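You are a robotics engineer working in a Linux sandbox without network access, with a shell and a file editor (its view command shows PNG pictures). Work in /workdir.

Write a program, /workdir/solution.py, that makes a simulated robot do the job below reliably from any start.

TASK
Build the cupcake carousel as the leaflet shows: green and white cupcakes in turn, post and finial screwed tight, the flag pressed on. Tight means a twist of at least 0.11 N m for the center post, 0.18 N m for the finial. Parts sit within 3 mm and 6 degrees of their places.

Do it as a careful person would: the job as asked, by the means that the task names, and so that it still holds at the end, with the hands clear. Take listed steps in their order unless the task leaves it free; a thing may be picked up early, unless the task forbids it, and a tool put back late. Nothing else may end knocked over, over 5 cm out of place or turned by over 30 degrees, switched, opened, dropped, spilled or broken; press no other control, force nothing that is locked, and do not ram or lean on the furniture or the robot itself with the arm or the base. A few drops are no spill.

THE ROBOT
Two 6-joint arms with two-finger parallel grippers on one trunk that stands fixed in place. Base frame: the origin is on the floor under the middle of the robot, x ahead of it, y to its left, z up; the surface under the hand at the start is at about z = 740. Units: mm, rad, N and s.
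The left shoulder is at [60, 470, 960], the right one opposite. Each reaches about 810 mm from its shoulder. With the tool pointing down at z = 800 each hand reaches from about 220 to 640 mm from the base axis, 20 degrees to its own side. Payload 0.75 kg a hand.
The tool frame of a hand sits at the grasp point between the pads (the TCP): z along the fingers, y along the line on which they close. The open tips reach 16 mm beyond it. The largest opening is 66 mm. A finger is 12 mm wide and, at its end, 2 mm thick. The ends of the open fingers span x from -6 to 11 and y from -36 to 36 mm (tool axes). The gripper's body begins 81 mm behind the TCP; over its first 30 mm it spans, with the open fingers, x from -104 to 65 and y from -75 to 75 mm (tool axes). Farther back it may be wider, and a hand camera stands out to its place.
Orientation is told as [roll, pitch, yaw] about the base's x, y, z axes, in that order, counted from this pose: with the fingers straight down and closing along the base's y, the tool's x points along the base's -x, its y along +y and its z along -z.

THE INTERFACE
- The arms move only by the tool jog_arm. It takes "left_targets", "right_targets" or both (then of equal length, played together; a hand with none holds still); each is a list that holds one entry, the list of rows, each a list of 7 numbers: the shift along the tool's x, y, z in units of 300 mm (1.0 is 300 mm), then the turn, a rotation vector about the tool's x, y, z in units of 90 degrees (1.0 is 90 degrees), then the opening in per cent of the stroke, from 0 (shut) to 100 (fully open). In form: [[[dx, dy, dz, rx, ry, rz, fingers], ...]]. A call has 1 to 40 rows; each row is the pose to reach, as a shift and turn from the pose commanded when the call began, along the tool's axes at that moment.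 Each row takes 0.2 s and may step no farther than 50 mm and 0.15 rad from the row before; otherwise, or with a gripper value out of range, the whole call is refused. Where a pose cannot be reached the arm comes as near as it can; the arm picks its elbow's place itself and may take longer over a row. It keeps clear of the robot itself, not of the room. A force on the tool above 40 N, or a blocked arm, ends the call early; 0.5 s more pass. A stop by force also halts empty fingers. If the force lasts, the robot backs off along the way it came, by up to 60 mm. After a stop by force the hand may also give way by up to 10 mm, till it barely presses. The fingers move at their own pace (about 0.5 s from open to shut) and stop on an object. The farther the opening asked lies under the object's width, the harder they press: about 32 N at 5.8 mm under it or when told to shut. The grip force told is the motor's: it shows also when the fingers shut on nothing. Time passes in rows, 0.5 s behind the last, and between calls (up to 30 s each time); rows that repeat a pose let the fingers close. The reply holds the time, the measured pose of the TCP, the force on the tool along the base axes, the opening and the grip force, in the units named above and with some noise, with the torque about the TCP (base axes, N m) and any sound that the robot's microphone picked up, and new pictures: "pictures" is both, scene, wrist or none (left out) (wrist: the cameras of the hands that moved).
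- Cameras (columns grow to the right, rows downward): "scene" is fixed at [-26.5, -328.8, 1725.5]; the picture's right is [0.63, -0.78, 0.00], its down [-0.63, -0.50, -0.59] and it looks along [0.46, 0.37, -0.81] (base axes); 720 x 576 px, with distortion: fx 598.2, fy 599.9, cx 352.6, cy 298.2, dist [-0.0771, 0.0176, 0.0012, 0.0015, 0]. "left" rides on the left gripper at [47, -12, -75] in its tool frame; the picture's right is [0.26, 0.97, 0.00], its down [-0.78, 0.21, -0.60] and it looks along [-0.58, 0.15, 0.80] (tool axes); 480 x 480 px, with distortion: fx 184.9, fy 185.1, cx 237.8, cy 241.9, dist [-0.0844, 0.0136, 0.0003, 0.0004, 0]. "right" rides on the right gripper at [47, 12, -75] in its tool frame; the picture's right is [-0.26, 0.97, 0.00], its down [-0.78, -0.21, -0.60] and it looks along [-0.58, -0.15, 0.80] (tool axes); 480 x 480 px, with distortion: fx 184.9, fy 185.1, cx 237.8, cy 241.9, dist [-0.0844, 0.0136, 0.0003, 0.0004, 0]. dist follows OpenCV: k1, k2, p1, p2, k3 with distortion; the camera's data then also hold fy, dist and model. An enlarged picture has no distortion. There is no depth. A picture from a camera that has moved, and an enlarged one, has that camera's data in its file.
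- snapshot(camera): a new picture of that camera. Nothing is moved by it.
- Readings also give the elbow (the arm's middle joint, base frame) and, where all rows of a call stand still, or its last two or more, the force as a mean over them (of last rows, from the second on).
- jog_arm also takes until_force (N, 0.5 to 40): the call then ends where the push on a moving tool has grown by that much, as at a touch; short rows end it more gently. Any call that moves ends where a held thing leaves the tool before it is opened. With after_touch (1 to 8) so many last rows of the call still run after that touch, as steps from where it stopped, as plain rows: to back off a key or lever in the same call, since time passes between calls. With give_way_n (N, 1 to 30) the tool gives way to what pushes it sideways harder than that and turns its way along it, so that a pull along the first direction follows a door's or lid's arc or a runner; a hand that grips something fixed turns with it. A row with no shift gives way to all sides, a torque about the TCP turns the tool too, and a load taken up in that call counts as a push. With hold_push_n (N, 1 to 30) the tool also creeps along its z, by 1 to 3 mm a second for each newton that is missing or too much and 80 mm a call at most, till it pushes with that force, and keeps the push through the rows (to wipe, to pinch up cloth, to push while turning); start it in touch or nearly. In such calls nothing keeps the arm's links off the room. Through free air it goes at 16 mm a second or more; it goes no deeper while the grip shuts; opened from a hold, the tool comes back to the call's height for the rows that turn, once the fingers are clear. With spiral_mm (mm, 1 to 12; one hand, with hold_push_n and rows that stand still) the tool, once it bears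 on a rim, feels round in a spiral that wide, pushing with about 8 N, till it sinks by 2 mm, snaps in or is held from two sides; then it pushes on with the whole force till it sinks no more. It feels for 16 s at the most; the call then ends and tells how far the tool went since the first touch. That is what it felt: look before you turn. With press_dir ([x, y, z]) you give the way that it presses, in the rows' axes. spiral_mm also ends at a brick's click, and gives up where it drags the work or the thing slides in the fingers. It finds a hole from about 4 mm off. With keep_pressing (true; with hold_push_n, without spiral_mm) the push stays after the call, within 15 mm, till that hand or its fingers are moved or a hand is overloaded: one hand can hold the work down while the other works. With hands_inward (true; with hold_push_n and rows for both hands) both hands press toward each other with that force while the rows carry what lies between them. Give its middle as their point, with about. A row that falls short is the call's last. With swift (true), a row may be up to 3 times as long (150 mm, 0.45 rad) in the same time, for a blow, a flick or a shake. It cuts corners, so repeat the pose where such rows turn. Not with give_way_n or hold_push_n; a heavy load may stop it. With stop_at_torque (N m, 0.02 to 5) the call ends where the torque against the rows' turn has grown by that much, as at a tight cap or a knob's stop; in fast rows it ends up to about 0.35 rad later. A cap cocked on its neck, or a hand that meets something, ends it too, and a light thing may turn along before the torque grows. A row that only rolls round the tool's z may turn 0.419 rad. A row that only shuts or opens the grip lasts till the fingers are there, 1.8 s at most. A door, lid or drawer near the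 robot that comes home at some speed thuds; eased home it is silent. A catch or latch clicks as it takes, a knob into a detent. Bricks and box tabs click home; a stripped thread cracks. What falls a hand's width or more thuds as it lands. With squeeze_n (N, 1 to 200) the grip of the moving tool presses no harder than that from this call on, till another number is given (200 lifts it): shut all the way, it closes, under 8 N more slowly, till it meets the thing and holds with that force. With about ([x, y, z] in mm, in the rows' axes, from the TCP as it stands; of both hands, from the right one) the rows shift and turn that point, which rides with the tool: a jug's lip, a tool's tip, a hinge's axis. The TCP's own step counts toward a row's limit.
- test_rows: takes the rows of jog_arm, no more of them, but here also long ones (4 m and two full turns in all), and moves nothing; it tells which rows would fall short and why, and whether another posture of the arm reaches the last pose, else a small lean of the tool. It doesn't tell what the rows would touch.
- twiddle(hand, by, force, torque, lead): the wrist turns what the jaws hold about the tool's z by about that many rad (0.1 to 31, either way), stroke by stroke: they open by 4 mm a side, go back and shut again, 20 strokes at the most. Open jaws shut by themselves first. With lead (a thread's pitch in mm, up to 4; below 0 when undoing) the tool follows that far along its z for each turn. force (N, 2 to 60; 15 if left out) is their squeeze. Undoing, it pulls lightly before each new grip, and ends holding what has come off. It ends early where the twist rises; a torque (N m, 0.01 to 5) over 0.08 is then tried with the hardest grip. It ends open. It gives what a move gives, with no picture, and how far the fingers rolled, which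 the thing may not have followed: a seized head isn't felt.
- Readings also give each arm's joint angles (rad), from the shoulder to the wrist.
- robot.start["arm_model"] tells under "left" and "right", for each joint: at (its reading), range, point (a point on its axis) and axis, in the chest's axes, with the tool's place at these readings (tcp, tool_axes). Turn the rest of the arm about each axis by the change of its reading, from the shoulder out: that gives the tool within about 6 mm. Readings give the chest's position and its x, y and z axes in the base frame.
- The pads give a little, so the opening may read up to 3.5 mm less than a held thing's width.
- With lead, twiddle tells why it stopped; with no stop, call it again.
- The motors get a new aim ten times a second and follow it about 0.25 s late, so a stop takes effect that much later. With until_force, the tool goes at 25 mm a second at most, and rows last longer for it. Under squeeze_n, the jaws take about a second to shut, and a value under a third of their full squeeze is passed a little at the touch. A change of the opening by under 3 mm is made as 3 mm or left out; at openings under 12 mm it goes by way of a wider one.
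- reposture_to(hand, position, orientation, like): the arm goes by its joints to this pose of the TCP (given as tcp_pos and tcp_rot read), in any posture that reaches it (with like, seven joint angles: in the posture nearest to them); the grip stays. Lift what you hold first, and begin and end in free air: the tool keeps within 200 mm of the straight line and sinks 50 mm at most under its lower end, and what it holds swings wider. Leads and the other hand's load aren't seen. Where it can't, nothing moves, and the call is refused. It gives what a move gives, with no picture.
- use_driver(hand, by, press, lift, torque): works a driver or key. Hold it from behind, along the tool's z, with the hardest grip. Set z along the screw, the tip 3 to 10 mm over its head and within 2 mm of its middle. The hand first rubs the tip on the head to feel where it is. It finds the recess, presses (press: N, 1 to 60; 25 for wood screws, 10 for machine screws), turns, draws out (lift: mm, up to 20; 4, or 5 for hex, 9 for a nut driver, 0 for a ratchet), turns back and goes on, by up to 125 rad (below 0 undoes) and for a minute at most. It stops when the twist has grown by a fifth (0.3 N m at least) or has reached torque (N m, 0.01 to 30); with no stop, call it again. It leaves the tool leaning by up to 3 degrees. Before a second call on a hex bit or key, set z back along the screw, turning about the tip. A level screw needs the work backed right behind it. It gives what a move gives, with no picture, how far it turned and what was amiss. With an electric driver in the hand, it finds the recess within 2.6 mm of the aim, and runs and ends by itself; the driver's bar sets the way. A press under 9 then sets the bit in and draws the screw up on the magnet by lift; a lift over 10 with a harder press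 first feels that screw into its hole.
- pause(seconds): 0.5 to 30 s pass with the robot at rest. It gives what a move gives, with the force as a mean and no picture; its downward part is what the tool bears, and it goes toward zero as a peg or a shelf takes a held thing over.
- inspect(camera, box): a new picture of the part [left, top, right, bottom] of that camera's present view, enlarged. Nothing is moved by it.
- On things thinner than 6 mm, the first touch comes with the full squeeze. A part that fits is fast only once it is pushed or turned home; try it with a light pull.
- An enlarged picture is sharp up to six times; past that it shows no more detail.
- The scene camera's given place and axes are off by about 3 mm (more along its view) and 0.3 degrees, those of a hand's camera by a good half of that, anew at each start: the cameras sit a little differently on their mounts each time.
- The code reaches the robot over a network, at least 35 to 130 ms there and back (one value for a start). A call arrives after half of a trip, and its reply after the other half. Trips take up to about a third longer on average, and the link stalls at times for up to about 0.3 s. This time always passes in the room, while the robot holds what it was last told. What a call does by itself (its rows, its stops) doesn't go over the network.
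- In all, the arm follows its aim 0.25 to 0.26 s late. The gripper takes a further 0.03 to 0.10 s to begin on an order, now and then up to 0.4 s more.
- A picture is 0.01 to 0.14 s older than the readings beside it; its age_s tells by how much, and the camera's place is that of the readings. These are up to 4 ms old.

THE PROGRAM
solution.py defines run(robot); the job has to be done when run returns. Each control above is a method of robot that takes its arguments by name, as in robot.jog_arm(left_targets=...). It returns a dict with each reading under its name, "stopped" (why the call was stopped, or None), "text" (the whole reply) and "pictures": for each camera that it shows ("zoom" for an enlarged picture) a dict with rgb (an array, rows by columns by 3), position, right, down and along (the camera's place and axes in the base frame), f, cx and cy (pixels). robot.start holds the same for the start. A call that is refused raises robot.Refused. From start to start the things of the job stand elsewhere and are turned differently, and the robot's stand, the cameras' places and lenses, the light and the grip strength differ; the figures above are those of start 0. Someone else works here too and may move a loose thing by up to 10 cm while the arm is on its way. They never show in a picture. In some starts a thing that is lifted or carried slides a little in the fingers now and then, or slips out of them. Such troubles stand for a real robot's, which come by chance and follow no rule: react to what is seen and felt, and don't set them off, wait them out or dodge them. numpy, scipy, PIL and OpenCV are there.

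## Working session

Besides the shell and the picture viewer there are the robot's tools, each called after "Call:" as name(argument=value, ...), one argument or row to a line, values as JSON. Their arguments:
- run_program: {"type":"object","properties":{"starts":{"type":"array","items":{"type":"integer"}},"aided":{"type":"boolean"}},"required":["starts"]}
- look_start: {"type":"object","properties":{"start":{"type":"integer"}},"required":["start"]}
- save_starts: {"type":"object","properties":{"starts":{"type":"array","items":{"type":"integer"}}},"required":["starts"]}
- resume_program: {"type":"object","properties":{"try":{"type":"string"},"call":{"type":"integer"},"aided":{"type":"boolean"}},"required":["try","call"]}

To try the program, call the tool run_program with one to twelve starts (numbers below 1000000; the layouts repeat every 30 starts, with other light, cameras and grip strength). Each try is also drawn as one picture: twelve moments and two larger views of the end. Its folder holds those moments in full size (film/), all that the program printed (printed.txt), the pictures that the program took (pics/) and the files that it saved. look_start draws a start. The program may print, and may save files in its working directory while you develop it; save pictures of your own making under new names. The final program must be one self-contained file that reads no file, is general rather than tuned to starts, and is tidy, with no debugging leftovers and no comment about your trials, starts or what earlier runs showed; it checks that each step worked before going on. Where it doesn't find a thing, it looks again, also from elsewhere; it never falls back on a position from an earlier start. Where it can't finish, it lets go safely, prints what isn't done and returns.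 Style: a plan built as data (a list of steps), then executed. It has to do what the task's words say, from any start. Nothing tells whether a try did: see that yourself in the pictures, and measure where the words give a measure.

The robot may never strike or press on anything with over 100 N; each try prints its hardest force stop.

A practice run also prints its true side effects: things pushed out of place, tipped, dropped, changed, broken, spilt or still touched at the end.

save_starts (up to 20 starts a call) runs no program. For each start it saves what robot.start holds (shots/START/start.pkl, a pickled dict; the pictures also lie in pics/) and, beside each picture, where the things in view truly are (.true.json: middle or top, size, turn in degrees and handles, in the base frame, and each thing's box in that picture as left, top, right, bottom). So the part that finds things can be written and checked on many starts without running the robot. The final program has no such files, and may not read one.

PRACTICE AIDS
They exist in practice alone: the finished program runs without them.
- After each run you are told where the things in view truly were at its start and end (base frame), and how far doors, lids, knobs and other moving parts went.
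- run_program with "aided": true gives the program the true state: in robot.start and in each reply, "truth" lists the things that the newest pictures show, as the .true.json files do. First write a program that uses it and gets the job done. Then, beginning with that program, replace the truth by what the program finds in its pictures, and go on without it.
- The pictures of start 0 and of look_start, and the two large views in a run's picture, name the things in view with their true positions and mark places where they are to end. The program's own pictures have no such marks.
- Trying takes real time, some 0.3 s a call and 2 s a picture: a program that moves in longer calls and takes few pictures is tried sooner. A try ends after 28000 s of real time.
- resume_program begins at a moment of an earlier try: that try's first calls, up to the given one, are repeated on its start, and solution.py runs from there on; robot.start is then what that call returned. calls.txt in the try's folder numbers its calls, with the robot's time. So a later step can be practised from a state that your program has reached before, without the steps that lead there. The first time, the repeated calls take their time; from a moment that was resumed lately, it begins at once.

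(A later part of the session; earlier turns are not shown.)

```bash
cd /workdir && cat dev/c_kin.py dev/d_parts.py dev/e_find.py
```

```text
# ---------------------------------------------------------------- an arm's chain and bulk

UPPER_ARM, FOREARM, HAND_LENGTH = np.array([59.55, 0, 300.0]), 300.0, 199.75
FLANGE_TO_TOOL = np.array([[0, 0, 1.0], [0, 1, 0], [-1, 0, 0]])
JOINTS = [0, 1, 3, 4, 5, 6]
FULL_GAP = 66.0
EYE, GAZE = np.array([47.0, 0, -75]), np.array([-0.59, 0, 0.81])  # a hand's camera, roughly, in the tool's axes


def box_edges(middle, sizes, rotation=np.eye(3)):
    """Small balls (x, y, z, radius) along the edges of a box."""
    ticks = [np.linspace(3 - size / 2, size / 2 - 3, int(size / 16) + 2) for size in sizes]
    points = np.array(list(itertools.product(*ticks)))
    points = points[np.isclose(np.abs(points), np.array(sizes) / 2 - 3).sum(1) > 1]
    return np.c_[points @ rotation.T + middle, np.full(len(points), 4.0)]


# Balls (x, y, z, radius) in the tool's axes. A finger's y counts from its pad; the hand is the left one.
FINGER = np.array([(side * (half - size) + 2, y, z, size) for z, half, thick, size in (
    (14.5, 6, 3, 1.5), (6, 8.5, 5, 2.5), (-6, 12.5, 10, 3), (-19, 17, 14.5, 3), (-33, 22, 19, 3), (-48, 28, 22, 4))
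    for side in (-1, 1) for y in {size, thick - size}], float)
HAND = [np.vstack([box_edges((0, 0, -79.5), (40, 150, 27)), [(0, y, -80, 17) for y in (-56, -28, 0, 28, 56)]]),
        np.vstack([box_edges((-85, 0, -119), (42, 43, 26), about(1, 25 * DEG)),
                   [(-40, 0, -118, 15), (-56, 0, -122, 16), (-85, 0, -119, 17)]]),
        np.array([(0, 0, z, 36) for z in (-118, -145, -172, -200)]),
        np.vstack([box_edges((53, -14, -83), (21, 21, 20), swing(Z, unit(np.array([-0.58, 0.15, 0.8])))),
                   [(32, -8, -87, 9)]])]
STAR = unit(np.array([way for way in itertools.product((-1.0, 0, 1), repeat=3) if any(way)]))


class Kinematics:
    """One arm's chain. Angles are waist, shoulder, elbow, forearm roll, wrist and hand roll."""

    def __init__(self, start, side):
        model = start["arm_model"][side]
        self.shoulder = np.array(model["point"][1]) + np.round(start["chest position"])
        mirror = np.sign(model["axis"][0][2])
        self.signs = np.array([mirror, 1, 1, mirror, 1, mirror])
        self.low, self.high = np.array(model["range"])[JOINTS].T

    def chain(self, angles):
        """The tool's pose, with a point on each joint's axis and that axis."""
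        links = [0 * X, UPPER_ARM, 0 * X, FOREARM * X, 0 * X, HAND_LENGTH * X]
        angles = angles * self.signs - np.array([0, 0, np.pi / 2, 0, 0, 0])
        position, rotation, points, axes = self.shoulder + 0 * angles[..., :3], np.eye(3), [], []
        for joint, axis in enumerate((2, 1, 1, 0, 1, 0)):
            rotation = rotation @ about(axis, angles[..., joint])
            points.append(position)
            axes.append(rotation[..., axis] * self.signs[joint])
            position = position + rotation @ links[joint]
        return frame(position, rotation @ FLANGE_TO_TOOL), np.stack(points, -2), np.stack(axes, -2)

    def pose(self, angles):
        return self.chain(angles)[0]

    def jacobian(self, angles):
        pose, points, axes = self.chain(angles)
        return np.c_[np.cross(axes, pose[:3, 3] - points), axes].T

    def solve(self, poses):
        """Joint angles for tool poses. Out of reach, the arm is stretched and has no leeway."""
        wrist = poses[..., :3, 3] - HAND_LENGTH * poses[..., :3, 2] - self.shoulder
        upper, span, kink = length(UPPER_ARM), length(wrist), np.arctan2(UPPER_ARM[0], UPPER_ARM[2])
        rise = np.arccos(np.clip((upper ** 2 + span ** 2 - FOREARM ** 2) / (2 * upper * span), -1, 1))
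        bend = np.arccos(np.clip((span ** 2 - upper ** 2 - FOREARM ** 2) / (2 * upper * FOREARM), -1, 1))
        waist, shoulder, elbow = heading(wrist), np.arccos(wrist[..., 2] / span) - rise - kink, bend + kink
        forearm = about(2, waist) @ about(1, shoulder + elbow - np.pi / 2)
        rest = np.swapaxes(forearm, -1, -2) @ poses[..., :3, :3] @ FLANGE_TO_TOOL.T
        roll, spin = np.arctan2(rest[..., 1, 0], -rest[..., 2, 0]), np.arctan2(rest[..., 0, 1], rest[..., 0, 2])
        return np.stack([waist, shoulder, elbow, roll, np.arccos(np.clip(rest[..., 0, 0], -1, 1)), spin], -1) * self.signs

    def leeway(self, angles):
        """How far the joints are from their ends and from a stretched elbow or wrist, in rad."""
        low = np.maximum(self.low, [-2, -1.2, 0.42, -2.0, 0.17, -3])
        high = np.minimum(self.high, [2, 1.2, 2.75, 2.0, 2.2, 3])
        return np.minimum(angles - low, high - angles).min(-1)

    def travel(self, starts, ends):
        """A measure in mm of how far the hand moves between joint angles."""
        return np.maximum(length(self.pose(starts)[..., :3, 3] - self.pose(ends)[..., :3, 3]), 200 * length(ends - starts))

    def hand(self, gap):
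        """The hand's pieces as balls in the tool's axes; the camera is the last."""
        finger = FINGER + [0, gap / 2, 0, 0]
        return [piece * [1, np.sign(self.shoulder[1]), 1, 1] for piece in [finger, finger * [1, -1, 1, 1], *HAND]]

    def balls(self, angles, gap, load=np.zeros((0, 4))):
        """Middles and radii of balls that cover the forearm, the hand and what it holds."""
        poses, points, _ = self.chain(angles)
        tool = np.vstack([*self.hand(gap), load])
        shares = np.linspace(0.17, 1, 6)[:, None]
        forearm = points[..., 4:5, :] * (1 - shares) + points[..., 2:3, :] * shares
        return np.concatenate([carry(poses, tool[:, :3]), forearm], -2), np.r_[tool[:, 3], np.full(6, 42)]


# ---------------------------------------------------------------- the parts (z counts from a part's foot)

TABLE = 740.0
SIXTHS = np.arange(6) * 60 * DEG
SOCKETS, RINGS = 100 * level(SIXTHS), 67 * level(SIXTHS + 30 * DEG)


@dataclass(frozen=True, eq=False)
class Kind:
    name: str
    shape: Shape
    solids: list  # cylinders (x, y, radius, foot, top) that cover it
    probes: list  # points (x, y, z, material) that show its colours
    stand: float = TABLE  # the height of its foot where it waits
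    holds: tuple = ()  # heights at which it may be taken, each with how far beyond the TCP that point then lies
    width: float = 0.0  # its width there
    squeeze: float = 200.0
    weight: float = 0.3
    period: float = 0.0  # the turn that maps it on itself; 0 if it is round
    lying: tuple = ()  # the height of its middle and the slant of its axis when it lies on its side
    play: float = 7.0  # the room left beside each finger when it is taken


def edge(points, material, inside):
    """Marks along a line where a patch of a material ends; inside is a point of that patch."""
    points = np.array(points, float)
    middles, tangents = (points[1:] + points[:-1]) / 2, unit(np.diff(points, axis=0))
    outward = unit(np.cross(tangents, np.cross(middles - inside, tangents)))
    return np.c_[middles, tangents, outward, np.full(len(middles), material)]


def ring(radius, height, material, offset=0.0):
    return [(x, y, height, material) for x, y, _ in radius * level(SIXTHS + offset)]


def canopy_marks():
    marks = []
    for angle, hole in zip(SIXTHS, SOCKETS + 15 * Z):
        marks.append(edge(hole + 4.6 * level(np.linspace(0, 2 * np.pi, 30)), HOLE, hole))
        border = np.linspace(86 * X + 15.3 * Z, 22 * X + 49.6 * Z, 70)
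        inside = carry(spun(angle + 30 * DEG), border[35])
        marks += [edge(carry(spun(angle + side * DEG), border), GREEN, inside) for side in (15, 45)]
    return np.vstack(marks)


def cupcake(name, frosting, cake):
    shape = Shape([(0, 0, WHITE, [(0, 0), (15.2, 0), (20.6, 22), (0, 22)]),
                   (0, 0, cake, [(0, 22), (20.6, 22), (21.1, 24.5), (19.6, 28.5), (14, 32.5), (0, 32.5)]),
                   (0, 0, frosting, [(0, 33), (15.7, 33), (17.2, 36), (15.5, 41), (4, 53), (0, 53)])],
                  roughness=0.7)
    probes = ring(7, 44, frosting) + ring(33, 0, WOOD)[::2]
    return Kind(name, shape, [(0, 0, 21, 0, 34), (0, 0, 16, 34, 53)], probes, holds=((25, 3), (26, 10)), width=42, squeeze=3.5,
                weight=0.2, lying=(20, 103 * DEG))


BASE = Kind(
    "base",
    Shape([(0, 0, WHITE, [(0, -15), (114.6, -15), (114.6, -1.5), (113.1, 0), (0, 0)])]
          + [(x, y, BRASS, [(17, 0), (19.1, 0), (22.85, 8.1), (20.45, 8.1), (17, 0), (19.1, 0)]) for x, y, _ in RINGS]
          + [(x, y, BRASS, [(0, 0), (7.65, 0), (7.65, 17.6), (6.95, 18.3), (0, 18.3)]) for x, y, _ in SOCKETS]),
    [(0, 0, 115, -20, 0)] + [(x, y, 23, 0, 8) for x, y, _ in RINGS] + [(x, y, 8, 0, 18) for x, y, _ in SOCKETS],
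    ring(30, 0, WHITE) + ring(104, 0, WHITE, 30 * DEG) + ring(100, 12, BRASS) + ring(87, 5, BRASS, 30 * DEG),
    stand=760, period=60 * DEG)
POST = Kind(
    "center post",
    Shape([(0, 0, BRASS, [(0, 0), (9.9, 0), (9.9, 153), (5.9, 153), (5.9, 173.5), (4.6, 175), (0, 175)]),
           (0, 0, STEEL, [(0, 175), (4, 175), (4, 182.4), (3.2, 183.2), (0, 183.2)])]),
    [(0, 0, 10, 0, 153), (0, 0, 6, 153, 183)], [(0, 0, z, BRASS) for z in (15, 50, 85, 120, 145, 162)],
    stand=750, holds=((135, 0), (110, 8)), width=20, weight=2.0, lying=(10, 90 * DEG))
DRUM = Kind(
    "drum",
    Shape([(0, 0, GREEN, [(0, 0), (20.8, 0), (20.8, 7), (18.5, 9), (0, 9)]),
           (0, 0, MIRROR, [(0, 9), (19.5, 9), (19.5, 111), (0, 111)]),
           (0, 0, GREEN, [(0, 111), (18.5, 111), (20.8, 113), (20.8, 120), (0, 120)])]),
    [(0, 0, 21, 0, 120)], ring(16, 119, GREEN) + ring(19, 4, GREEN)[::2],
    holds=((95, 0), (60, 4), (110, 8)), width=40, squeeze=20, weight=0.8, lying=(21, 90 * DEG))
GREEN_CUPCAKE, WHITE_CUPCAKE = cupcake("green cupcake", GREEN, CAKE), cupcake("white cupcake", WHITE, DARK)
POLE = Kind(
    "pole",
    Shape([(0, 0, BRASS, [(0, 0), (1, 0), (2.6, 1.3), (3.5, 4), (3.5, 16), (5.65, 16), (5.65, 116), (3.5, 116),
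                          (3.5, 128), (2.6, 130.7), (1, 132), (0, 132)])]),
    [(0, 0, 6, 0, 132)], [(0, 0, z, BRASS) for z in (25, 45, 65, 85, 105, 120)],
    stand=744, holds=((100, 3), (80, 12)), width=11.5, weight=0.5, lying=(6, 90 * DEG))
CANOPY = Kind(
    "canopy",
    Shape([(0, 0, WHITE, [(0, 12), (115.3, 12), (115.3, 15), (88, 15), (17.8, 50), (0, 50)]),
           (0, 0, BRASS, [(0, 50), (17.8, 50), (17.8, 68), (0, 68)])], canopy_marks()),
    [(0, 0, 116, 0, 16), (0, 0, 82, 16, 24), (0, 0, 66, 24, 32), (0, 0, 50, 32, 40), (0, 0, 34, 40, 47),
     (0, 0, 18, 47, 68)],
    [(0, 0, 62, BRASS)] * 2 + ring(68, 25, GREEN, 30 * DEG) + ring(68, 25, WHITE) + ring(105, 15, WHITE, 30 * DEG),
    holds=((61, 8),), width=36, weight=2.0, period=60 * DEG)
FINIAL = Kind(
    "finial",
    Shape([(0, 0, BRASS, [(0, 0), (13.1, 0), (13.1, 8.9), (10.2, 9.4), (10.2, 10.1), (11.9, 11.6), (13.6, 14.7),
                          (13.6, 17.5), (11.6, 22.4), (2.5, 26.6), (2.5, 35), (1.3, 36.8), (0, 36.8)])]),
    [(0, 0, 13.5, 0, 24), (0, 0, 3, 24, 37)], [(0, 0, 12, BRASS)] + ring(8, 5, BRASS)[::2] + ring(8, 17, BRASS)[1::2],
    holds=((16, 6),), width=27, weight=0.6, lying=(13.4, 83 * DEG), play=5.5)
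FLAG = Kind(
    "flag",
    Shape([(0, 0, PALE, [(0, 0), (6.5, 0), (6.5, 15), (2.1, 17), (2.1, 55), (3, 57), (1.2, 60), (0, 60)])],
          np.vstack([edge(np.linspace(root, (37, 0, 45), 35), ORANGE, (14, 0, 45)) for root in ((3, 0, 55), (3, 0, 35))])),
    [(0, 0, 6.5, 0, 17), (0, 0, 3, 17, 60), (10, 0, 5, 37, 54), (20, 0, 5, 40, 51), (32, 0, 5, 43, 48)],
    [(0, 0, 11, WHITE), (8, 0, 45, ORANGE), (0, 0, 6, WHITE), (16, 0, 45, ORANGE)] + ring(16, 0, WOOD)[::2],
    stand=750, holds=((11, 9), (9, 12)), width=13, weight=0.1, period=2 * np.pi, lying=(6.2, 94 * DEG))
STOCK = {CANOPY: 1, DRUM: 1, POST: 1, POLE: 6, GREEN_CUPCAKE: 3, WHITE_CUPCAKE: 3, FLAG: 1, FINIAL: 1}


# ---------------------------------------------------------------- finding parts

class Placed:
    """A pose that rides on a parent's and that a fit may change."""

    def __init__(self, offset=np.eye(4), parent=None):
        self.offset, self.parent, self.change = offset, parent, np.zeros(6)

    @property
    def pose(self):
        local = self.offset @ nudge(self.change)
        return local if self.parent is None else self.parent.pose @ local

    def ride_on(self, parent, pose=None):
        pose = self.pose if pose is None else pose
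        self.parent, self.change[:] = parent, 0
        self.offset = pose if parent is None else inverse(parent.pose) @ pose

    def keep_change(self):
        self.ride_on(self.parent)


class Part(Placed):
    def __init__(self, kind, pose):
        super().__init__(pose)
        self.kind, self.done = kind, False
        self.caught = False  # by a thread or a push fit, so that it can't be lifted

    @property
    def lying(self):
        return slant(self.pose) > 45 * DEG

    @property
    def middle(self):
        return carry(self.pose, self.kind.shape.middle)

    def freedom(self, shift, rise=0.0, tilt=0.0, spin=0.15):
        """How far its pose may be off, as an unknown of a fit."""
        lying = self.lying and self.parent is None
        up = np.arange(3) == (np.abs(self.pose[2, :2]).argmax() if lying else 2)
        turns = np.where(up, spin, tilt + 0.05 * lying) * [1, 1, bool(self.kind.period)]
        return self.change, [*np.where(up, rise + 2 * lying, shift), *turns]

    def gap_to(self, others):
        """The room between it and other parts, roughly."""
        own = balls_of(self.kind)
        return (distances(carry(self.pose, own[:, :3]), solids_of(others)) - own[:, 3:]).min(initial=1000)

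    def hull(self):
        return carry(self.pose, np.vstack([(x, y, z) + radius * level(np.arange(12) * 30 * DEG)
                                           for x, y, radius, *ends in self.kind.solids for z in ends]))


@functools.lru_cache(None)
def balls_of(kind):
    """Balls (x, y, z, radius) that stand for a part: rings of them for a wide piece, a row for a slim one."""
    balls = []
    for x, y, radius, foot, top in kind.solids:
        inset = min(radius, (top - foot) / 2)
        heights = np.linspace(foot + inset, top - inset, int((top - foot) / (radius + 8)) + 1)
        if radius < 25:
            balls += [(x, y, z, radius) for z in heights]
        else:
            count = int(radius / 4)
            rim = (radius - 9) * level(np.arange(count) * 2 * np.pi / count)
            balls += [(x + dx, y + dy, z, 9) for z in heights for dx, dy, _ in rim]
    return np.array(balls, float)


def solids_of(parts):
    """Rows of middle, axis, radius and half length of the cylinders that cover the parts."""
    return np.array([(*carry(pose, (x, y, (foot + top) / 2)), *pose[:3, 2], radius, (top - foot) / 2)
                     for part in parts for pose in [part.pose]
                     for x, y, radius, foot, top in part.kind.solids]).reshape(-1, 8)


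def distances(points, solids):
    """From each point to each cylinder; below zero inside it."""
    middles, axes = solids[:, :3], solids[:, 3:6]
    along = points @ axes.T - (middles * axes).sum(1)
    square = (points ** 2).sum(-1)[..., None] - 2 * points @ middles.T + (middles ** 2).sum(1) - along ** 2
    side, end = np.sqrt(np.maximum(square, 0)) - solids[:, 6], np.abs(along) - solids[:, 7]
    return np.hypot(np.maximum(side, 0), np.maximum(end, 0)) + np.minimum(np.maximum(side, end), 0)


def resting_poses(kind, lying):
    """The ways in which a kind may rest on the table's point (0, 0)."""
    if lying:
        height, tilt = kind.lying
        count = 12 if kind.shape.radius < 40 else 36
        sides = spun(np.array([90, -90] if kind is FLAG else [0]) * DEG)
        return (spun(np.arange(count) * 2 * np.pi / count) @ frame(Z * (TABLE + height), about(1, tilt))
                @ frame(-kind.shape.middle) @ sides[:, None]).reshape(-1, 4, 4)
    count = {0: 1, 60 * DEG: 8}.get(kind.period, 18)
    return spun(np.arange(count) * kind.period / count) @ frame(Z * kind.stand)


def likeness(views, fresh, kind, rest, places):
    """How well the colours fit a kind at each of these places, from 0 to 1; only fresh pixels count."""
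    probes = [probe for probe in kind.probes if probe[3] != WOOD or slant(rest) < 0.1]
    backs = [inverse(view.pose) for view in views]
    total, alive = np.zeros(len(places)), np.arange(len(places))
    for count, (*point, material) in enumerate(probes, 1):
        votes, seen = 0.02, 0.1
        for view, back, unexplained in zip(views, backs, fresh):
            local = np.float32(carry(back, places[alive] + carry(rest, point)))
            pixels = view.pixels(local)
            weight = view.sees(pixels, unexplained) * np.minimum(view.focal[0] / length(local), 1) ** 2
            votes, seen = votes + view.sample(view.map(material, True), pixels) * weight / 1000, seen + weight
        total[alive] += votes / seen
        alive = alive[total[alive] > 0.3 * count - 0.06 * (count - 1) ** 1.2 - 0.05]
    return total / len(probes)


def find(views, kind, count, known, area, lying=False):
    """The likeliest parts of a kind that the views show in an area, besides the known ones, with their scores."""
    step = 7 if kind.shape.wide else 5
    (x0, y0), (x1, y1) = area
    places = np.array(np.meshgrid(np.arange(x0, x1, step), np.arange(y0, y1, step), 0.0)).reshape(3, -1).T
    fresh = [view.open.copy() for view in views]
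    for (view, unexplained), part in itertools.product(zip(views, fresh), known):
        view.mask(part.hull(), unexplained)
    rests = resting_poses(kind, lying)
    scores = np.array([likeness(views, fresh, kind, rest, places) for rest in rests])
    best, candidates = scores.max(0), []
    for _ in range(60):
        index = best.argmax()
        if best[index] < 0.25 or len(candidates) >= 2 * count + 5 or sum(score > 0.45 for score, _ in candidates) > count:
            break
        ways = scores[:, index].argmax() - np.arange(0, len(rests), 2 if len(rests) < 15 else len(rests) // 2)
        parts = [Part(kind, frame(places[index]) @ rests[way]) for way in ways]
        if parts[0].gap_to(known) > -8:
            sharpest = sorted(views, key=lambda view: -view.sharpness(places[index] + TABLE * Z))[:6]
            rated = [(agreement(fit(sharpest, [part], [part.freedom(8)], (7, 3, 2), known)[:, 0]), part) for part in parts]
            match, part = max(rated, key=lambda pair: pair[0])
            candidates.append((match * np.sqrt(best[index]), part))
        best[length(places - places[index]) < max(kind.solids[0][2], 14)] = 0
    found = []
    for score, part in sorted(candidates, key=lambda pair: -pair[0]):
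        if part.gap_to([*known, *(other for _, other in found)]) > -5:
            part.keep_change()
            found.append((score, part))
    return found[:count]
```

```bash
cd /workdir && cat dev/f_arm.py
```

```text
# ---------------------------------------------------------------- cameras and arms

class Trouble(Exception):
    """A step did not go as planned."""


class Lost(Trouble):
    """Something is not where it was."""


class Hemmed(Trouble):
    """No hand gets at a part."""


def told_pose(picture):
    axes = np.c_[picture["right"], picture["down"], picture["along"]]
    return frame(picture["position"], Rotation.from_matrix(axes).as_matrix())


class Camera:
    """The scene camera, or one that rides on an arm."""

    def __init__(self, robot, name, arm=None):
        self.robot, self.name, self.arm = robot, name, arm
        self.tint, self.errors = np.array([1.12, 1.0, 0.9]), np.zeros(6)
        self.mount = told_pose(robot.start["pictures"][name])
        if arm:
            self.mount = inverse(arm.chain.pose(arm.angles)) @ self.mount
        self.lens = View(robot.start["pictures"][name], self)

    def pose_at(self, angles):
        return (self.arm.pose_at(angles) if self.arm else np.eye(4)) @ self.mount @ nudge(self.errors)

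    def box_round(self, points):
        """The part of the picture that shows these points."""
        size = self.lens.size
        pixels = self.lens.pixels(carry(inverse(self.pose_at(self.arm and self.arm.angles)), points))
        low, high = np.clip([pixels.min(0), pixels.max(0)], 0, size)
        half = size * np.clip(((high - low) / size).max(), 1 / 6, 1) / 2
        middle = np.clip((low + high) / 2, half, size - half)
        return np.r_[middle - half, middle + half].round().astype(int).tolist()

    def shoot(self, arms, points=None):
        """A view of all there is, or an enlarged one of some points, with the arms in it left out."""
        box = None if points is None else self.box_round(points)
        if box is None or box[2] - box[0] > 0.8 * self.lens.size[0]:
            picture = self.robot.snapshot(camera=self.name)["pictures"][self.name]
        else:
            picture = self.robot.inspect(camera=self.name, box=box)["pictures"]["zoom"]
        if self.arm:
            self.arm.angles = self.arm.chain.solve(told_pose(picture) @ inverse(self.mount))
        view = View(picture, self)
        for arm in arms:
            for body in arm.bodies(arm.angles)[:3 if arm is self.arm else None]:
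                view.screen(body)
        return view


GIVE = np.array([4.0, 3.2, 2.75, 18.0, 15.0, 15.0]) / 1000  # rad for each N m on a joint
FRICTION = np.array([5.1, 4.0, 5.0, 1.8, 1.6, 5.8]) / 1000  # rad by which an unloaded joint trails its aim
NEAR_ENOUGH = np.array([1.2, 1.2, 1.5, 2.5, 2.5, 4.0]) / 1000  # a joint that is off by less is left to stick


class Arm:
    """Drives one arm along joint paths, making up for its sag, its friction and the errors of its readings."""

    def __init__(self, robot, side):
        self.robot, self.side, self.chain = robot, side, Kinematics(robot.start, side)
        self.errors, self.trim, self.drift = np.zeros(12), np.zeros(6), np.zeros(6)
        self.grip, self.load, self.opening, self.push = Placed(parent=self), None, FULL_GAP, 0.0
        self.read(robot.start)
        self.aim, self.parking, self.camera = self.angles, self.angles, Camera(robot, side, self)

    def read(self, reply):
        self.reply, self.gap = reply, reply[self.side + "_finger_gap"]
        axes = Rotation.from_euler("xyz", reply[self.side + "_tcp_rot"]).as_matrix() @ TOOL_DOWN
        self.angles = self.chain.solve(frame(reply[self.side + "_tcp_pos"], axes))

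    def footing(self):
        return frame(self.chain.shoulder) @ nudge(self.errors[6:]) @ frame(-self.chain.shoulder)

    def pose_at(self, angles):
        return self.footing() @ self.chain.pose(angles + self.errors[:6]) @ nudge(self.trim)

    @property
    def pose(self):
        return self.pose_at(self.angles)

    def solve(self, poses):
        return self.chain.solve(inverse(self.footing()) @ poses @ inverse(nudge(self.trim))) - self.errors[:6]

    def sight(self, target, bearing, lean, height):
        """Joint angles with the TCP at a height from which the hand's camera looks at a point."""
        tool = frame(rotation=tool_axes(heading(target - self.chain.shoulder) + bearing, lean))
        camera = tool @ self.camera.mount
        distance = (target[2] - height - camera[2, 3]) / camera[2, 2]
        return self.solve(frame(target - carry(camera, distance * Z)) @ tool)

    def balls(self, angles, gap=None, loaded=True):
        load = np.zeros((0, 4))
        if self.load and loaded:
            load = balls_of(self.load.kind).copy()
            load[:, :3] = carry(inverse(self.pose) @ self.load.pose, load[:, :3])
        middles, radii = self.chain.balls(angles + self.errors[:6], self.gap if gap is None else gap, load)
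        return carry(self.footing(), middles), radii

    def bodies(self, angles):
        """Points whose hulls cover the fingers, the rest of the hand and the two links."""
        joints = carry(self.footing(), self.chain.chain(angles + self.errors[:6])[1])
        pieces = [np.c_[carry(self.pose_at(angles), piece[:, :3]), piece[:, 3]] for piece in self.chain.hand(self.gap)]
        pieces += [np.c_[joints[ends], [48, 48]] for ends in ([1, 2], [2, 4])]
        return [(piece[:, None, :3] + piece[:, 3:, None] * STAR).reshape(-1, 3) for piece in pieces]

    def sag(self, angles, push=0.0):
        """How far the joints give way to the weights, and to pressing down with so many N."""
        poses, points, axes = self.chain.chain(angles)
        weights = [(7.8, points[..., 1:3, :].mean(-2), 2), (6.9, points[..., 3:5, :].mean(-2), 4),
                   (7.8, carry(poses, [(-10, 0, -120)])[..., 0, :], 6),
                   ((self.load.kind.weight if self.load else 0) - push, poses[..., :3, 3], 6)]
        return GIVE * sum(np.cross(axes, points - place[..., None, :])[..., 2] * np.expand_dims(weight, -1) / 1000
                          * (np.arange(6) < joints) for weight, place, joints in weights)

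    def lag(self):
        """How far the joints are held back by friction and by what the hand meets."""
        return self.aim + self.sag(self.angles, self.push) + self.drift - self.angles

    def settle_aim(self):
        """Gives the arm a known aim where it stands."""
        self.aim, self.push = self.angles - self.sag(self.angles), 0.0
        pose = self.chain.pose(self.aim)
        turns = Rotation.from_matrix(pose[:3, :3] @ TOOL_DOWN).as_euler("xyz")
        self.read(self.robot.reposture_to(hand=self.side, position=pose[:3, 3].tolist(), orientation=turns.tolist(),
                                          like=np.insert(self.aim, 2, 0).tolist()))

    def send(self, aims, **options):
        """Plays joint aims as rows, in as many calls as they need."""
        aims, rows = list(aims), []
        while aims:
            back, last = inverse(self.chain.pose(self.aim)), self.aim
            while aims and len(rows) < 40:
                step = change_of(inverse(self.chain.pose(last)) @ self.chain.pose(aims[0]))
                if length(step[:3]) > 46 or length(step[3:]) > 0.14:
                    aims.insert(0, (last + aims[0]) / 2)
                    continue
                last = aims.pop(0)
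                row = change_of(back @ self.chain.pose(last)) / np.repeat([300, np.pi / 2], 3)
                rows.append([*row.tolist(), float(np.clip(100 * self.opening / FULL_GAP, 0, 100))])
            self.aim = last
            self.read(self.robot.jog_arm(**{self.side + "_targets": [rows]}, pictures="none", **options))
            rows = []
            reason, short = self.reply["stopped"], "out of reach" in self.reply["text"]
            if reason or short:
                self.settle_aim()
                raise Lost(f"the {self.side} arm was stopped: {reason}") if reason else Trouble("a pose was out of reach")

    def follow(self, path, push=0.0, rest=0, **options):
        """Goes through joint angles, one a row, aiming ahead of each joint by its friction."""
        aims, there, self.push = [], self.angles, np.ravel(push)[-1]
        for angles, sag in zip(path, self.sag(np.array(path), push)):
            friction = FRICTION + 0.4 * np.abs(sag)
            ahead = angles + friction * np.clip((angles - there) / NEAR_ENOUGH, -1, 1)
            aims.append(ahead - sag - self.drift)
            there = np.clip(there, ahead - friction, ahead + friction)
        self.send(aims + aims[-1:] * rest, **options)
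        return self.angles - there

    def paced(self, corners, speed):
        """Rows along straight lines in joint space that start and end gently; speed is in mm a second."""
        corners = np.array(corners)
        dense = np.vstack([corners[:1]] + [np.linspace(a, b, 9)[1:] for a, b in zip(corners, corners[1:])])
        way = np.r_[0, np.cumsum(self.chain.travel(dense[:-1], dense[1:]) + 1e-6)]
        count = int(way[-1] / (0.2 * speed)) + 2
        steps = np.minimum(np.minimum(np.arange(count) + 1, 0.5 * (count - np.arange(count))), 2)
        return np.array([np.interp(way[-1] * np.cumsum(steps) / steps.sum(), way, joint) for joint in dense.T]).T

    def line_to(self, *poses, speed=60.0, **options):
        line = np.vstack([blend(start, end, 4) for start, end in zip([self.pose, *poses], poses)])
        return self.follow(self.paced([self.angles, *self.solve(line)], speed), **options)

    def set_fingers(self, opening, squeeze=200.0):
        """Opens or shuts the fingers while the arm keeps its aim."""
        self.opening = min(opening, FULL_GAP)
        self.send([self.aim] * (3 if opening else 8 if squeeze < 8 else 5), squeeze_n=float(squeeze))

    def home_in(self, pose, point=np.zeros(3), within=1.0, tries=4):
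        """Corrects the arm till a point (tool axes) is where this pose puts it. Returns what is left, in mm."""
        for attempt in range(tries + 1):
            miss = length(carry(self.pose, point) - carry(pose, point))
            if attempt == tries or (miss < within and length(change_of(inverse(self.pose) @ pose)[3:]) < 0.015 * within):
                return miss
            self.drift = np.clip(self.drift + 0.3 * self.follow([self.solve(pose)]), -0.008, 0.008)
```

```bash
cd /workdir && cat dev/g_plan.py
```

```text
# ---------------------------------------------------------------- planning

BEARINGS = np.arange(48) * 7.5 * DEG
LEANS = np.array([-95, -80, -65, -55, -45, -37, -30, -23, -15, 0, 12, 22, 30, 37, 44, 51, 58, 65, 72, 80, 95]) * DEG
BACK_OFF = frame(-45 * Z)
EASY = 0.3
LEDGE = np.array([182, 837])  # x and z of the front edge of the robot's own platform


class Seat(Placed):
    """Where a part goes."""

    def __init__(self, offset, parent=None, lips=(4.0,), period=0.0, slack=0.0, within=2.2):
        super().__init__(offset, parent)
        self.lips, self.depth = lips, lips[0]  # the heights over it at which a part may catch
        self.period = period  # the turn that maps it on itself
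        self.slack = slack  # how high over it a part stands till it is screwed or pressed home
        self.within = within  # how high over it a part that is home may seem to be

    def beside(self, part):
        return length(part.pose[:2, 3] - self.pose[:2, 3])

    def over(self, part):
        return part.pose[2, 3] - self.pose[2, 3]

    def spin(self, part):
        return heading((inverse(self.pose) @ part.pose)[:3, 0])

    def bears(self, part):
        """Whether a part stands on it, though it may not be home yet."""
        return (self.beside(part) < 3 and -5 < self.over(part) < self.slack + self.within + 1.2
                and slant(part.pose) < (9 if self.slack else 5.5) * DEG)

    def has(self, part):
        """Whether a part is home."""
        return self.beside(part) < 2.6 and -5 < self.over(part) < self.within and slant(part.pose) < 5 * DEG


@functools.lru_cache(None)
def grips_on(kind):
    """Tool poses in a part's axes, by hold and lean and then by bearing, with a cost for each hold and lean."""
    grips = np.array([frame(Z * height, tool_axes(0.0, lean)) @ frame(-Z * short)
                      for height, short in kind.holds for lean in LEANS])
    costs = (0.06 * np.arange(len(kind.holds))[:, None] + 0.06 * np.abs(LEANS - 25 * DEG)).ravel()
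    foot_in_sight = (unit(-carry(grips, EYE[None])[:, 0]) * (grips[:, :3, :3] @ GAZE)).sum(1) > np.cos(48 * DEG)
    return spun(BEARINGS) @ grips[:, None], (costs + 0.2 * ~foot_in_sight)[:, None]


def best_link(kind, taking, placing, period):
    """From the ease of each grip at two places: the worth of the best carry between them, its ease and its grip."""
    grips, costs = grips_on(kind)
    step = max(1, round(period / BEARINGS[1]))
    placing = np.max([np.roll(placing, shift, 1) for shift in range(0, len(BEARINGS), step)], 0)
    ease = np.minimum(taking, placing)
    worth = ease + 0.1 * (taking + placing) - costs
    best = np.unravel_index(worth.argmax(), worth.shape)
    return worth[best], ease[best], grips[best]


class Room:
    """Knows what stands where, and finds grips and ways that keep clear of it."""

    def __init__(self, arms):
        self.arms, self.parts, self.fixtures, self.free_spots = arms, [], np.zeros((0, 8)), np.zeros((0, 3))
        self.wall = 700.0  # the y up to which there is room on the left
        self.daring = 0.0  # by how many mm a grip may come closer to things than is comfortable
        self.whim, self.dice = 0.0, np.random.default_rng(0)  # how much chance is mixed into the choice of a grip

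    def loose(self, kind):
        return [part for part in self.parts if part.kind is kind and not part.done]

    def other(self, arm):
        return self.arms[arm is self.arms[0]]

    def bulk(self, arm, angles, margin=0.0):
        """Cylinders that cover an arm's forearm and hand."""
        middles, sizes = arm.balls(np.atleast_2d(angles))
        return np.array([(*middle, *Z, size + margin, size + margin)
                         for row in middles for middle, size in zip(row, sizes) if size > 8])

    def solids(self, without=()):
        columns = [(*arm.chain.shoulder - 160 * Z, *Z, 95, 200) for arm in self.arms]
        return np.vstack([self.fixtures, columns, solids_of(part for part in self.parts if part not in without)])

    def clearance(self, arm, angles, gap=None, loaded=True, solids=None):
        """The least room around an arm at each of these joint angles, up to 40 mm."""
        if solids is None:
            solids = np.vstack([self.solids([arm.load]), self.bulk(self.other(arm), self.other(arm).angles, 18)])
        middles, radii = arm.balls(angles, gap, loaded)
        beyond = middles[..., ::2] - LEDGE
        ledge = length(np.maximum(beyond, 0)) + np.minimum(beyond.max(-1), 0)
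        table = middles[..., 2] - TABLE + 3.5 * (radii < 2)  # the fingertips may skim it
        room = np.min([table, self.wall - middles[..., 1], 830 + middles[..., 1], ledge], 0) - radii
        points, axes = middles.reshape(-1, 3), solids[:, 3:6]
        reach = solids[:, 6:7] * np.sqrt(np.maximum(1 - axes ** 2, 0)) + solids[:, 7:8] * np.abs(axes) + 60
        near = ((solids[:, :3] + reach > points.min(0)) & (solids[:, :3] - reach < points.max(0))).all(1)
        for block in np.array_split(solids[near], near.sum() * len(points) // 200000 + 1):
            if len(block):
                room = np.minimum(room, distances(np.float32(middles), np.float32(block)).min(-1) - radii)
        return np.minimum(room.min(-1), 40)

    def route(self, arm, goal, margin, tipping, scatter):
        """Corners in joint space of a way to a goal that keeps a margin and tips a load by so much at most."""
        ends, gap = np.array([arm.angles, goal]), max(arm.gap, arm.opening)
        poses, tight = arm.pose_at(ends), self.clearance(arm, ends, gap) - 1.5
        plumb = unit(poses[:, 2, :3].sum(0))
        upright = np.cos(min(np.arccos(min(poses[0, 2, :3] @ plumb, 1)) + tipping, np.pi)) if arm.load else -1

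        def clear(angles):
            away = arm.chain.travel(angles[:, None], ends)
            room = self.clearance(arm, angles, gap) >= np.minimum((tight + 0.008 * margin * away).min(1), margin)
            return room & (arm.pose_at(angles)[:, 2, :3] @ plumb >= upright)

        @functools.lru_cache(None)
        def joined(first, second):
            line = np.linspace(nodes[first], nodes[second], int(spans[first, second] / 12) + 3)[1:-1]
            return all(clear(line[start::4]).all() for start in (2, 0, 1, 3) if start < len(line))

        anchors = np.vstack([poses, blend(*poses, 2)[:1]])
        inward = unit((arm.chain.shoulder - anchors[:, :3, 3]) * [1, 1, 0])
        nodes = np.vstack([arm.solve(frame(up * Z + back * inward) @ anchors)
                           for up in (0, 35, 80, 140, 220) for back in (0, 50, 120, 200)][1:]
                          + [arm.solve(poses @ frame(-back * Z)) for back in (40, 100)] + [arm.parking])
        seeds = np.vstack([nodes, np.repeat(ends, 10, 0)])
        nodes = np.vstack([nodes] + [seeds + self.dice.normal(0, spread, seeds.shape) for spread in scatter])
        nodes = nodes[arm.chain.leeway(nodes) > 0.03]
        nodes = np.vstack([ends, nodes[clear(nodes)]])
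        spans = arm.chain.travel(nodes[:, None], nodes)
        costs = 20 + spans + spans ** 2 * (len(scatter) - 1) / 600
        for _ in range(400):
            before, way = dijkstra(costs, indices=0, return_predecessors=True)[1], [1]
            if before[1] < 0:
                break
            while way[-1]:
                way.append(before[way[-1]])
            blocked = [leg for leg in zip(way, way[1:]) if not joined(*leg)]
            if not blocked:
                return nodes[way[::-1]]
            for leg in blocked:
                costs[leg] = costs[leg[::-1]] = np.inf

    def go(self, arm, goal, speed=160.0, alone=False):
        """Takes an arm to a goal; if the other one is in the way, that is parked first."""
        other = self.other(arm)
        crowded = self.clearance(arm, goal, solids=self.bulk(other, other.angles, 18)) < 15
        for margin, tipping, scatter in ((16, 0.55, [0.15]), (16, 1.0, [0.15, 0.3]), (9, 2.5, [0.07, 0.15, 0.3, 0.5])):
            if crowded and not alone and other.chain.travel(other.angles, other.parking) > 20:
                try:
                    self.go(other, other.parking, alone=True)
                except Trouble:
                    self.go(arm, arm.parking, alone=True)
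                    self.go(other, other.parking, alone=True)
            corners = self.route(arm, goal, margin, tipping, scatter)
            if corners is not None:
                arm.drift[:] = 0
                return arm.follow(arm.paced(corners, speed * margin / 16))
            crowded = True
        raise Trouble(f"the {arm.side} arm has no free way")

    def ease(self, arm, part, pose, tools, depth, gap):
        """How comfortably a hand gets to, from and up from a part with each tool pose: 1 is well, below 0 not at all."""
        shape, tools = tools.shape[:-2], tools.reshape(-1, 4, 4)
        stages = [tools, tools @ BACK_OFF, tools @ frame(BACK_OFF[:3, 3] / 2)]
        stages += [raised(tools, height) for height in np.linspace(0, depth + 12, 2 + int(depth / 40))[1:]]
        angles = arm.solve(np.array(stages))
        ease = np.minimum(arm.chain.leeway(angles).min(0) / 0.22, 1)
        ease[np.abs(angles - angles[0]).max((0, 2)) > 0.5 + depth / 200] = -1
        around, own = self.solids([part]), solids_of([Part(part.kind, pose)]) - np.repeat([0, 2], [6, 2])
        for stage, joints in enumerate(angles):
            able = np.flatnonzero(ease > 0)
            solids = np.vstack([around, own]) if stage < 3 else around
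            for batch in np.array_split(able, len(able) // 100 + 1) if len(able) else ():
                room = self.clearance(arm, joints[batch], min(gap, FULL_GAP), False, solids) + self.daring
                ease[batch] = np.minimum(ease[batch], np.interp(room, [-20, 0, 2.5, 5, 9, 20], [-1, 0, 0.35, 0.7, 0.9, 1]))
        awkward = 0.1 * np.arccos(np.clip(-tools[:, 2, 2], -1, 1)) ** 2 + 0.04 * angles[0, :, 3] ** 2
        return (ease / (1 + awkward)).reshape(shape)

    def ease_at(self, arm, part, pose, depth=16.0):
        """The ease of every grip on a part in a pose."""
        ease = self.ease(arm, part, pose, pose @ grips_on(part.kind)[0], depth, part.kind.width + 2 * part.kind.play)
        return ease * (1 - self.whim * self.dice.random((len(ease), 1)))

    def placing(self, arm, seat):
        """The easiest tool pose that puts what an arm holds on a seat, with its ease."""
        grip, spins = inverse(arm.load.pose) @ arm.pose, np.arange(0, 2 * np.pi - 0.01, seat.period or BEARINGS[1])
        start = 0 if seat.period else seat.spin(arm.load)
        tools = seat.pose @ spun(start + spins) @ grip
        ease = self.ease(arm, arm.load, seat.pose, tools, seat.depth, arm.load.kind.width + 10)
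        best = (ease + 0.3 * arm.chain.leeway(arm.solve(tools)).clip(-1, 0.5) + 0.02 * np.cos(spins)).argmax()
        return ease[best], tools[best]

    def rests(self, part, sockets):
        """Places where a part may wait for another grip."""
        if part.kind is POLE:
            return [seat for seat in sockets if Part(POLE, seat.pose).gap_to(set(self.parts) - {part, seat.parent}) > 0]
        room = distances(self.free_spots + 12 * Z, self.solids([part])).min(1) - part.kind.solids[0][2]
        worth = np.minimum(room, 70) - 0.25 * np.max([length(self.free_spots - arm.chain.shoulder) for arm in self.arms], 0)
        spots = []
        while len(spots) < 3 and (room > 20).any():
            spots.append(self.free_spots[np.where(room > 20, worth, -np.inf).argmax()])
            room[length(self.free_spots - spots[-1]) < 90] = 0
        seats = [Seat(frame(spot)) for spot in spots]
        if part.lying:
            rests = resting_poses(part.kind, True)
            seats += [Seat(frame(spot - TABLE * Z) @ rest) for spot in spots[:2] for rest in rests[::len(rests) // 6]]
        return seats

    def choose(self, parts, seat, sockets):
        """Which arm takes which part with which grip, and where to: the seat, or a rest on the way to it."""
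        kind = parts[0].kind
        placing = {arm: self.ease_at(arm, parts[0], seat.pose, seat.depth) for arm in self.arms}
        taking = {(arm, part): self.ease_at(arm, part, part.pose) for arm in self.arms for part in parts}
        plans = [(*best_link(kind, table, placing[arm], seat.period), arm, part, seat)
                 for (arm, part), table in taking.items()]
        if max(plan[1] for plan in plans) < 2 * EASY:
            part = max(parts, key=lambda part: max(taking[arm, part].max() for arm in self.arms))
            for rest in self.rests(part, sockets):
                there = {arm: self.ease_at(arm, part, rest.pose) for arm in self.arms}
                onward = max(best_link(kind, there[arm], placing[arm], seat.period)[:2] for arm in self.arms)
                for arm in self.arms:
                    worth, ease, grip = best_link(kind, taking[arm, part], there[arm], 0.0)
                    plans.append((min(worth, onward[0]) - EASY, min(ease, onward[1]), grip, arm, part, rest))
        _, ease, grip, arm, part, stop = max(plans, key=lambda plan: (plan[1] > 0, plan[0]))
        if ease <= 0:
            raise Hemmed(f"no hand can bring a {kind.name} to its place")
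        return arm, part, grip, stop
```

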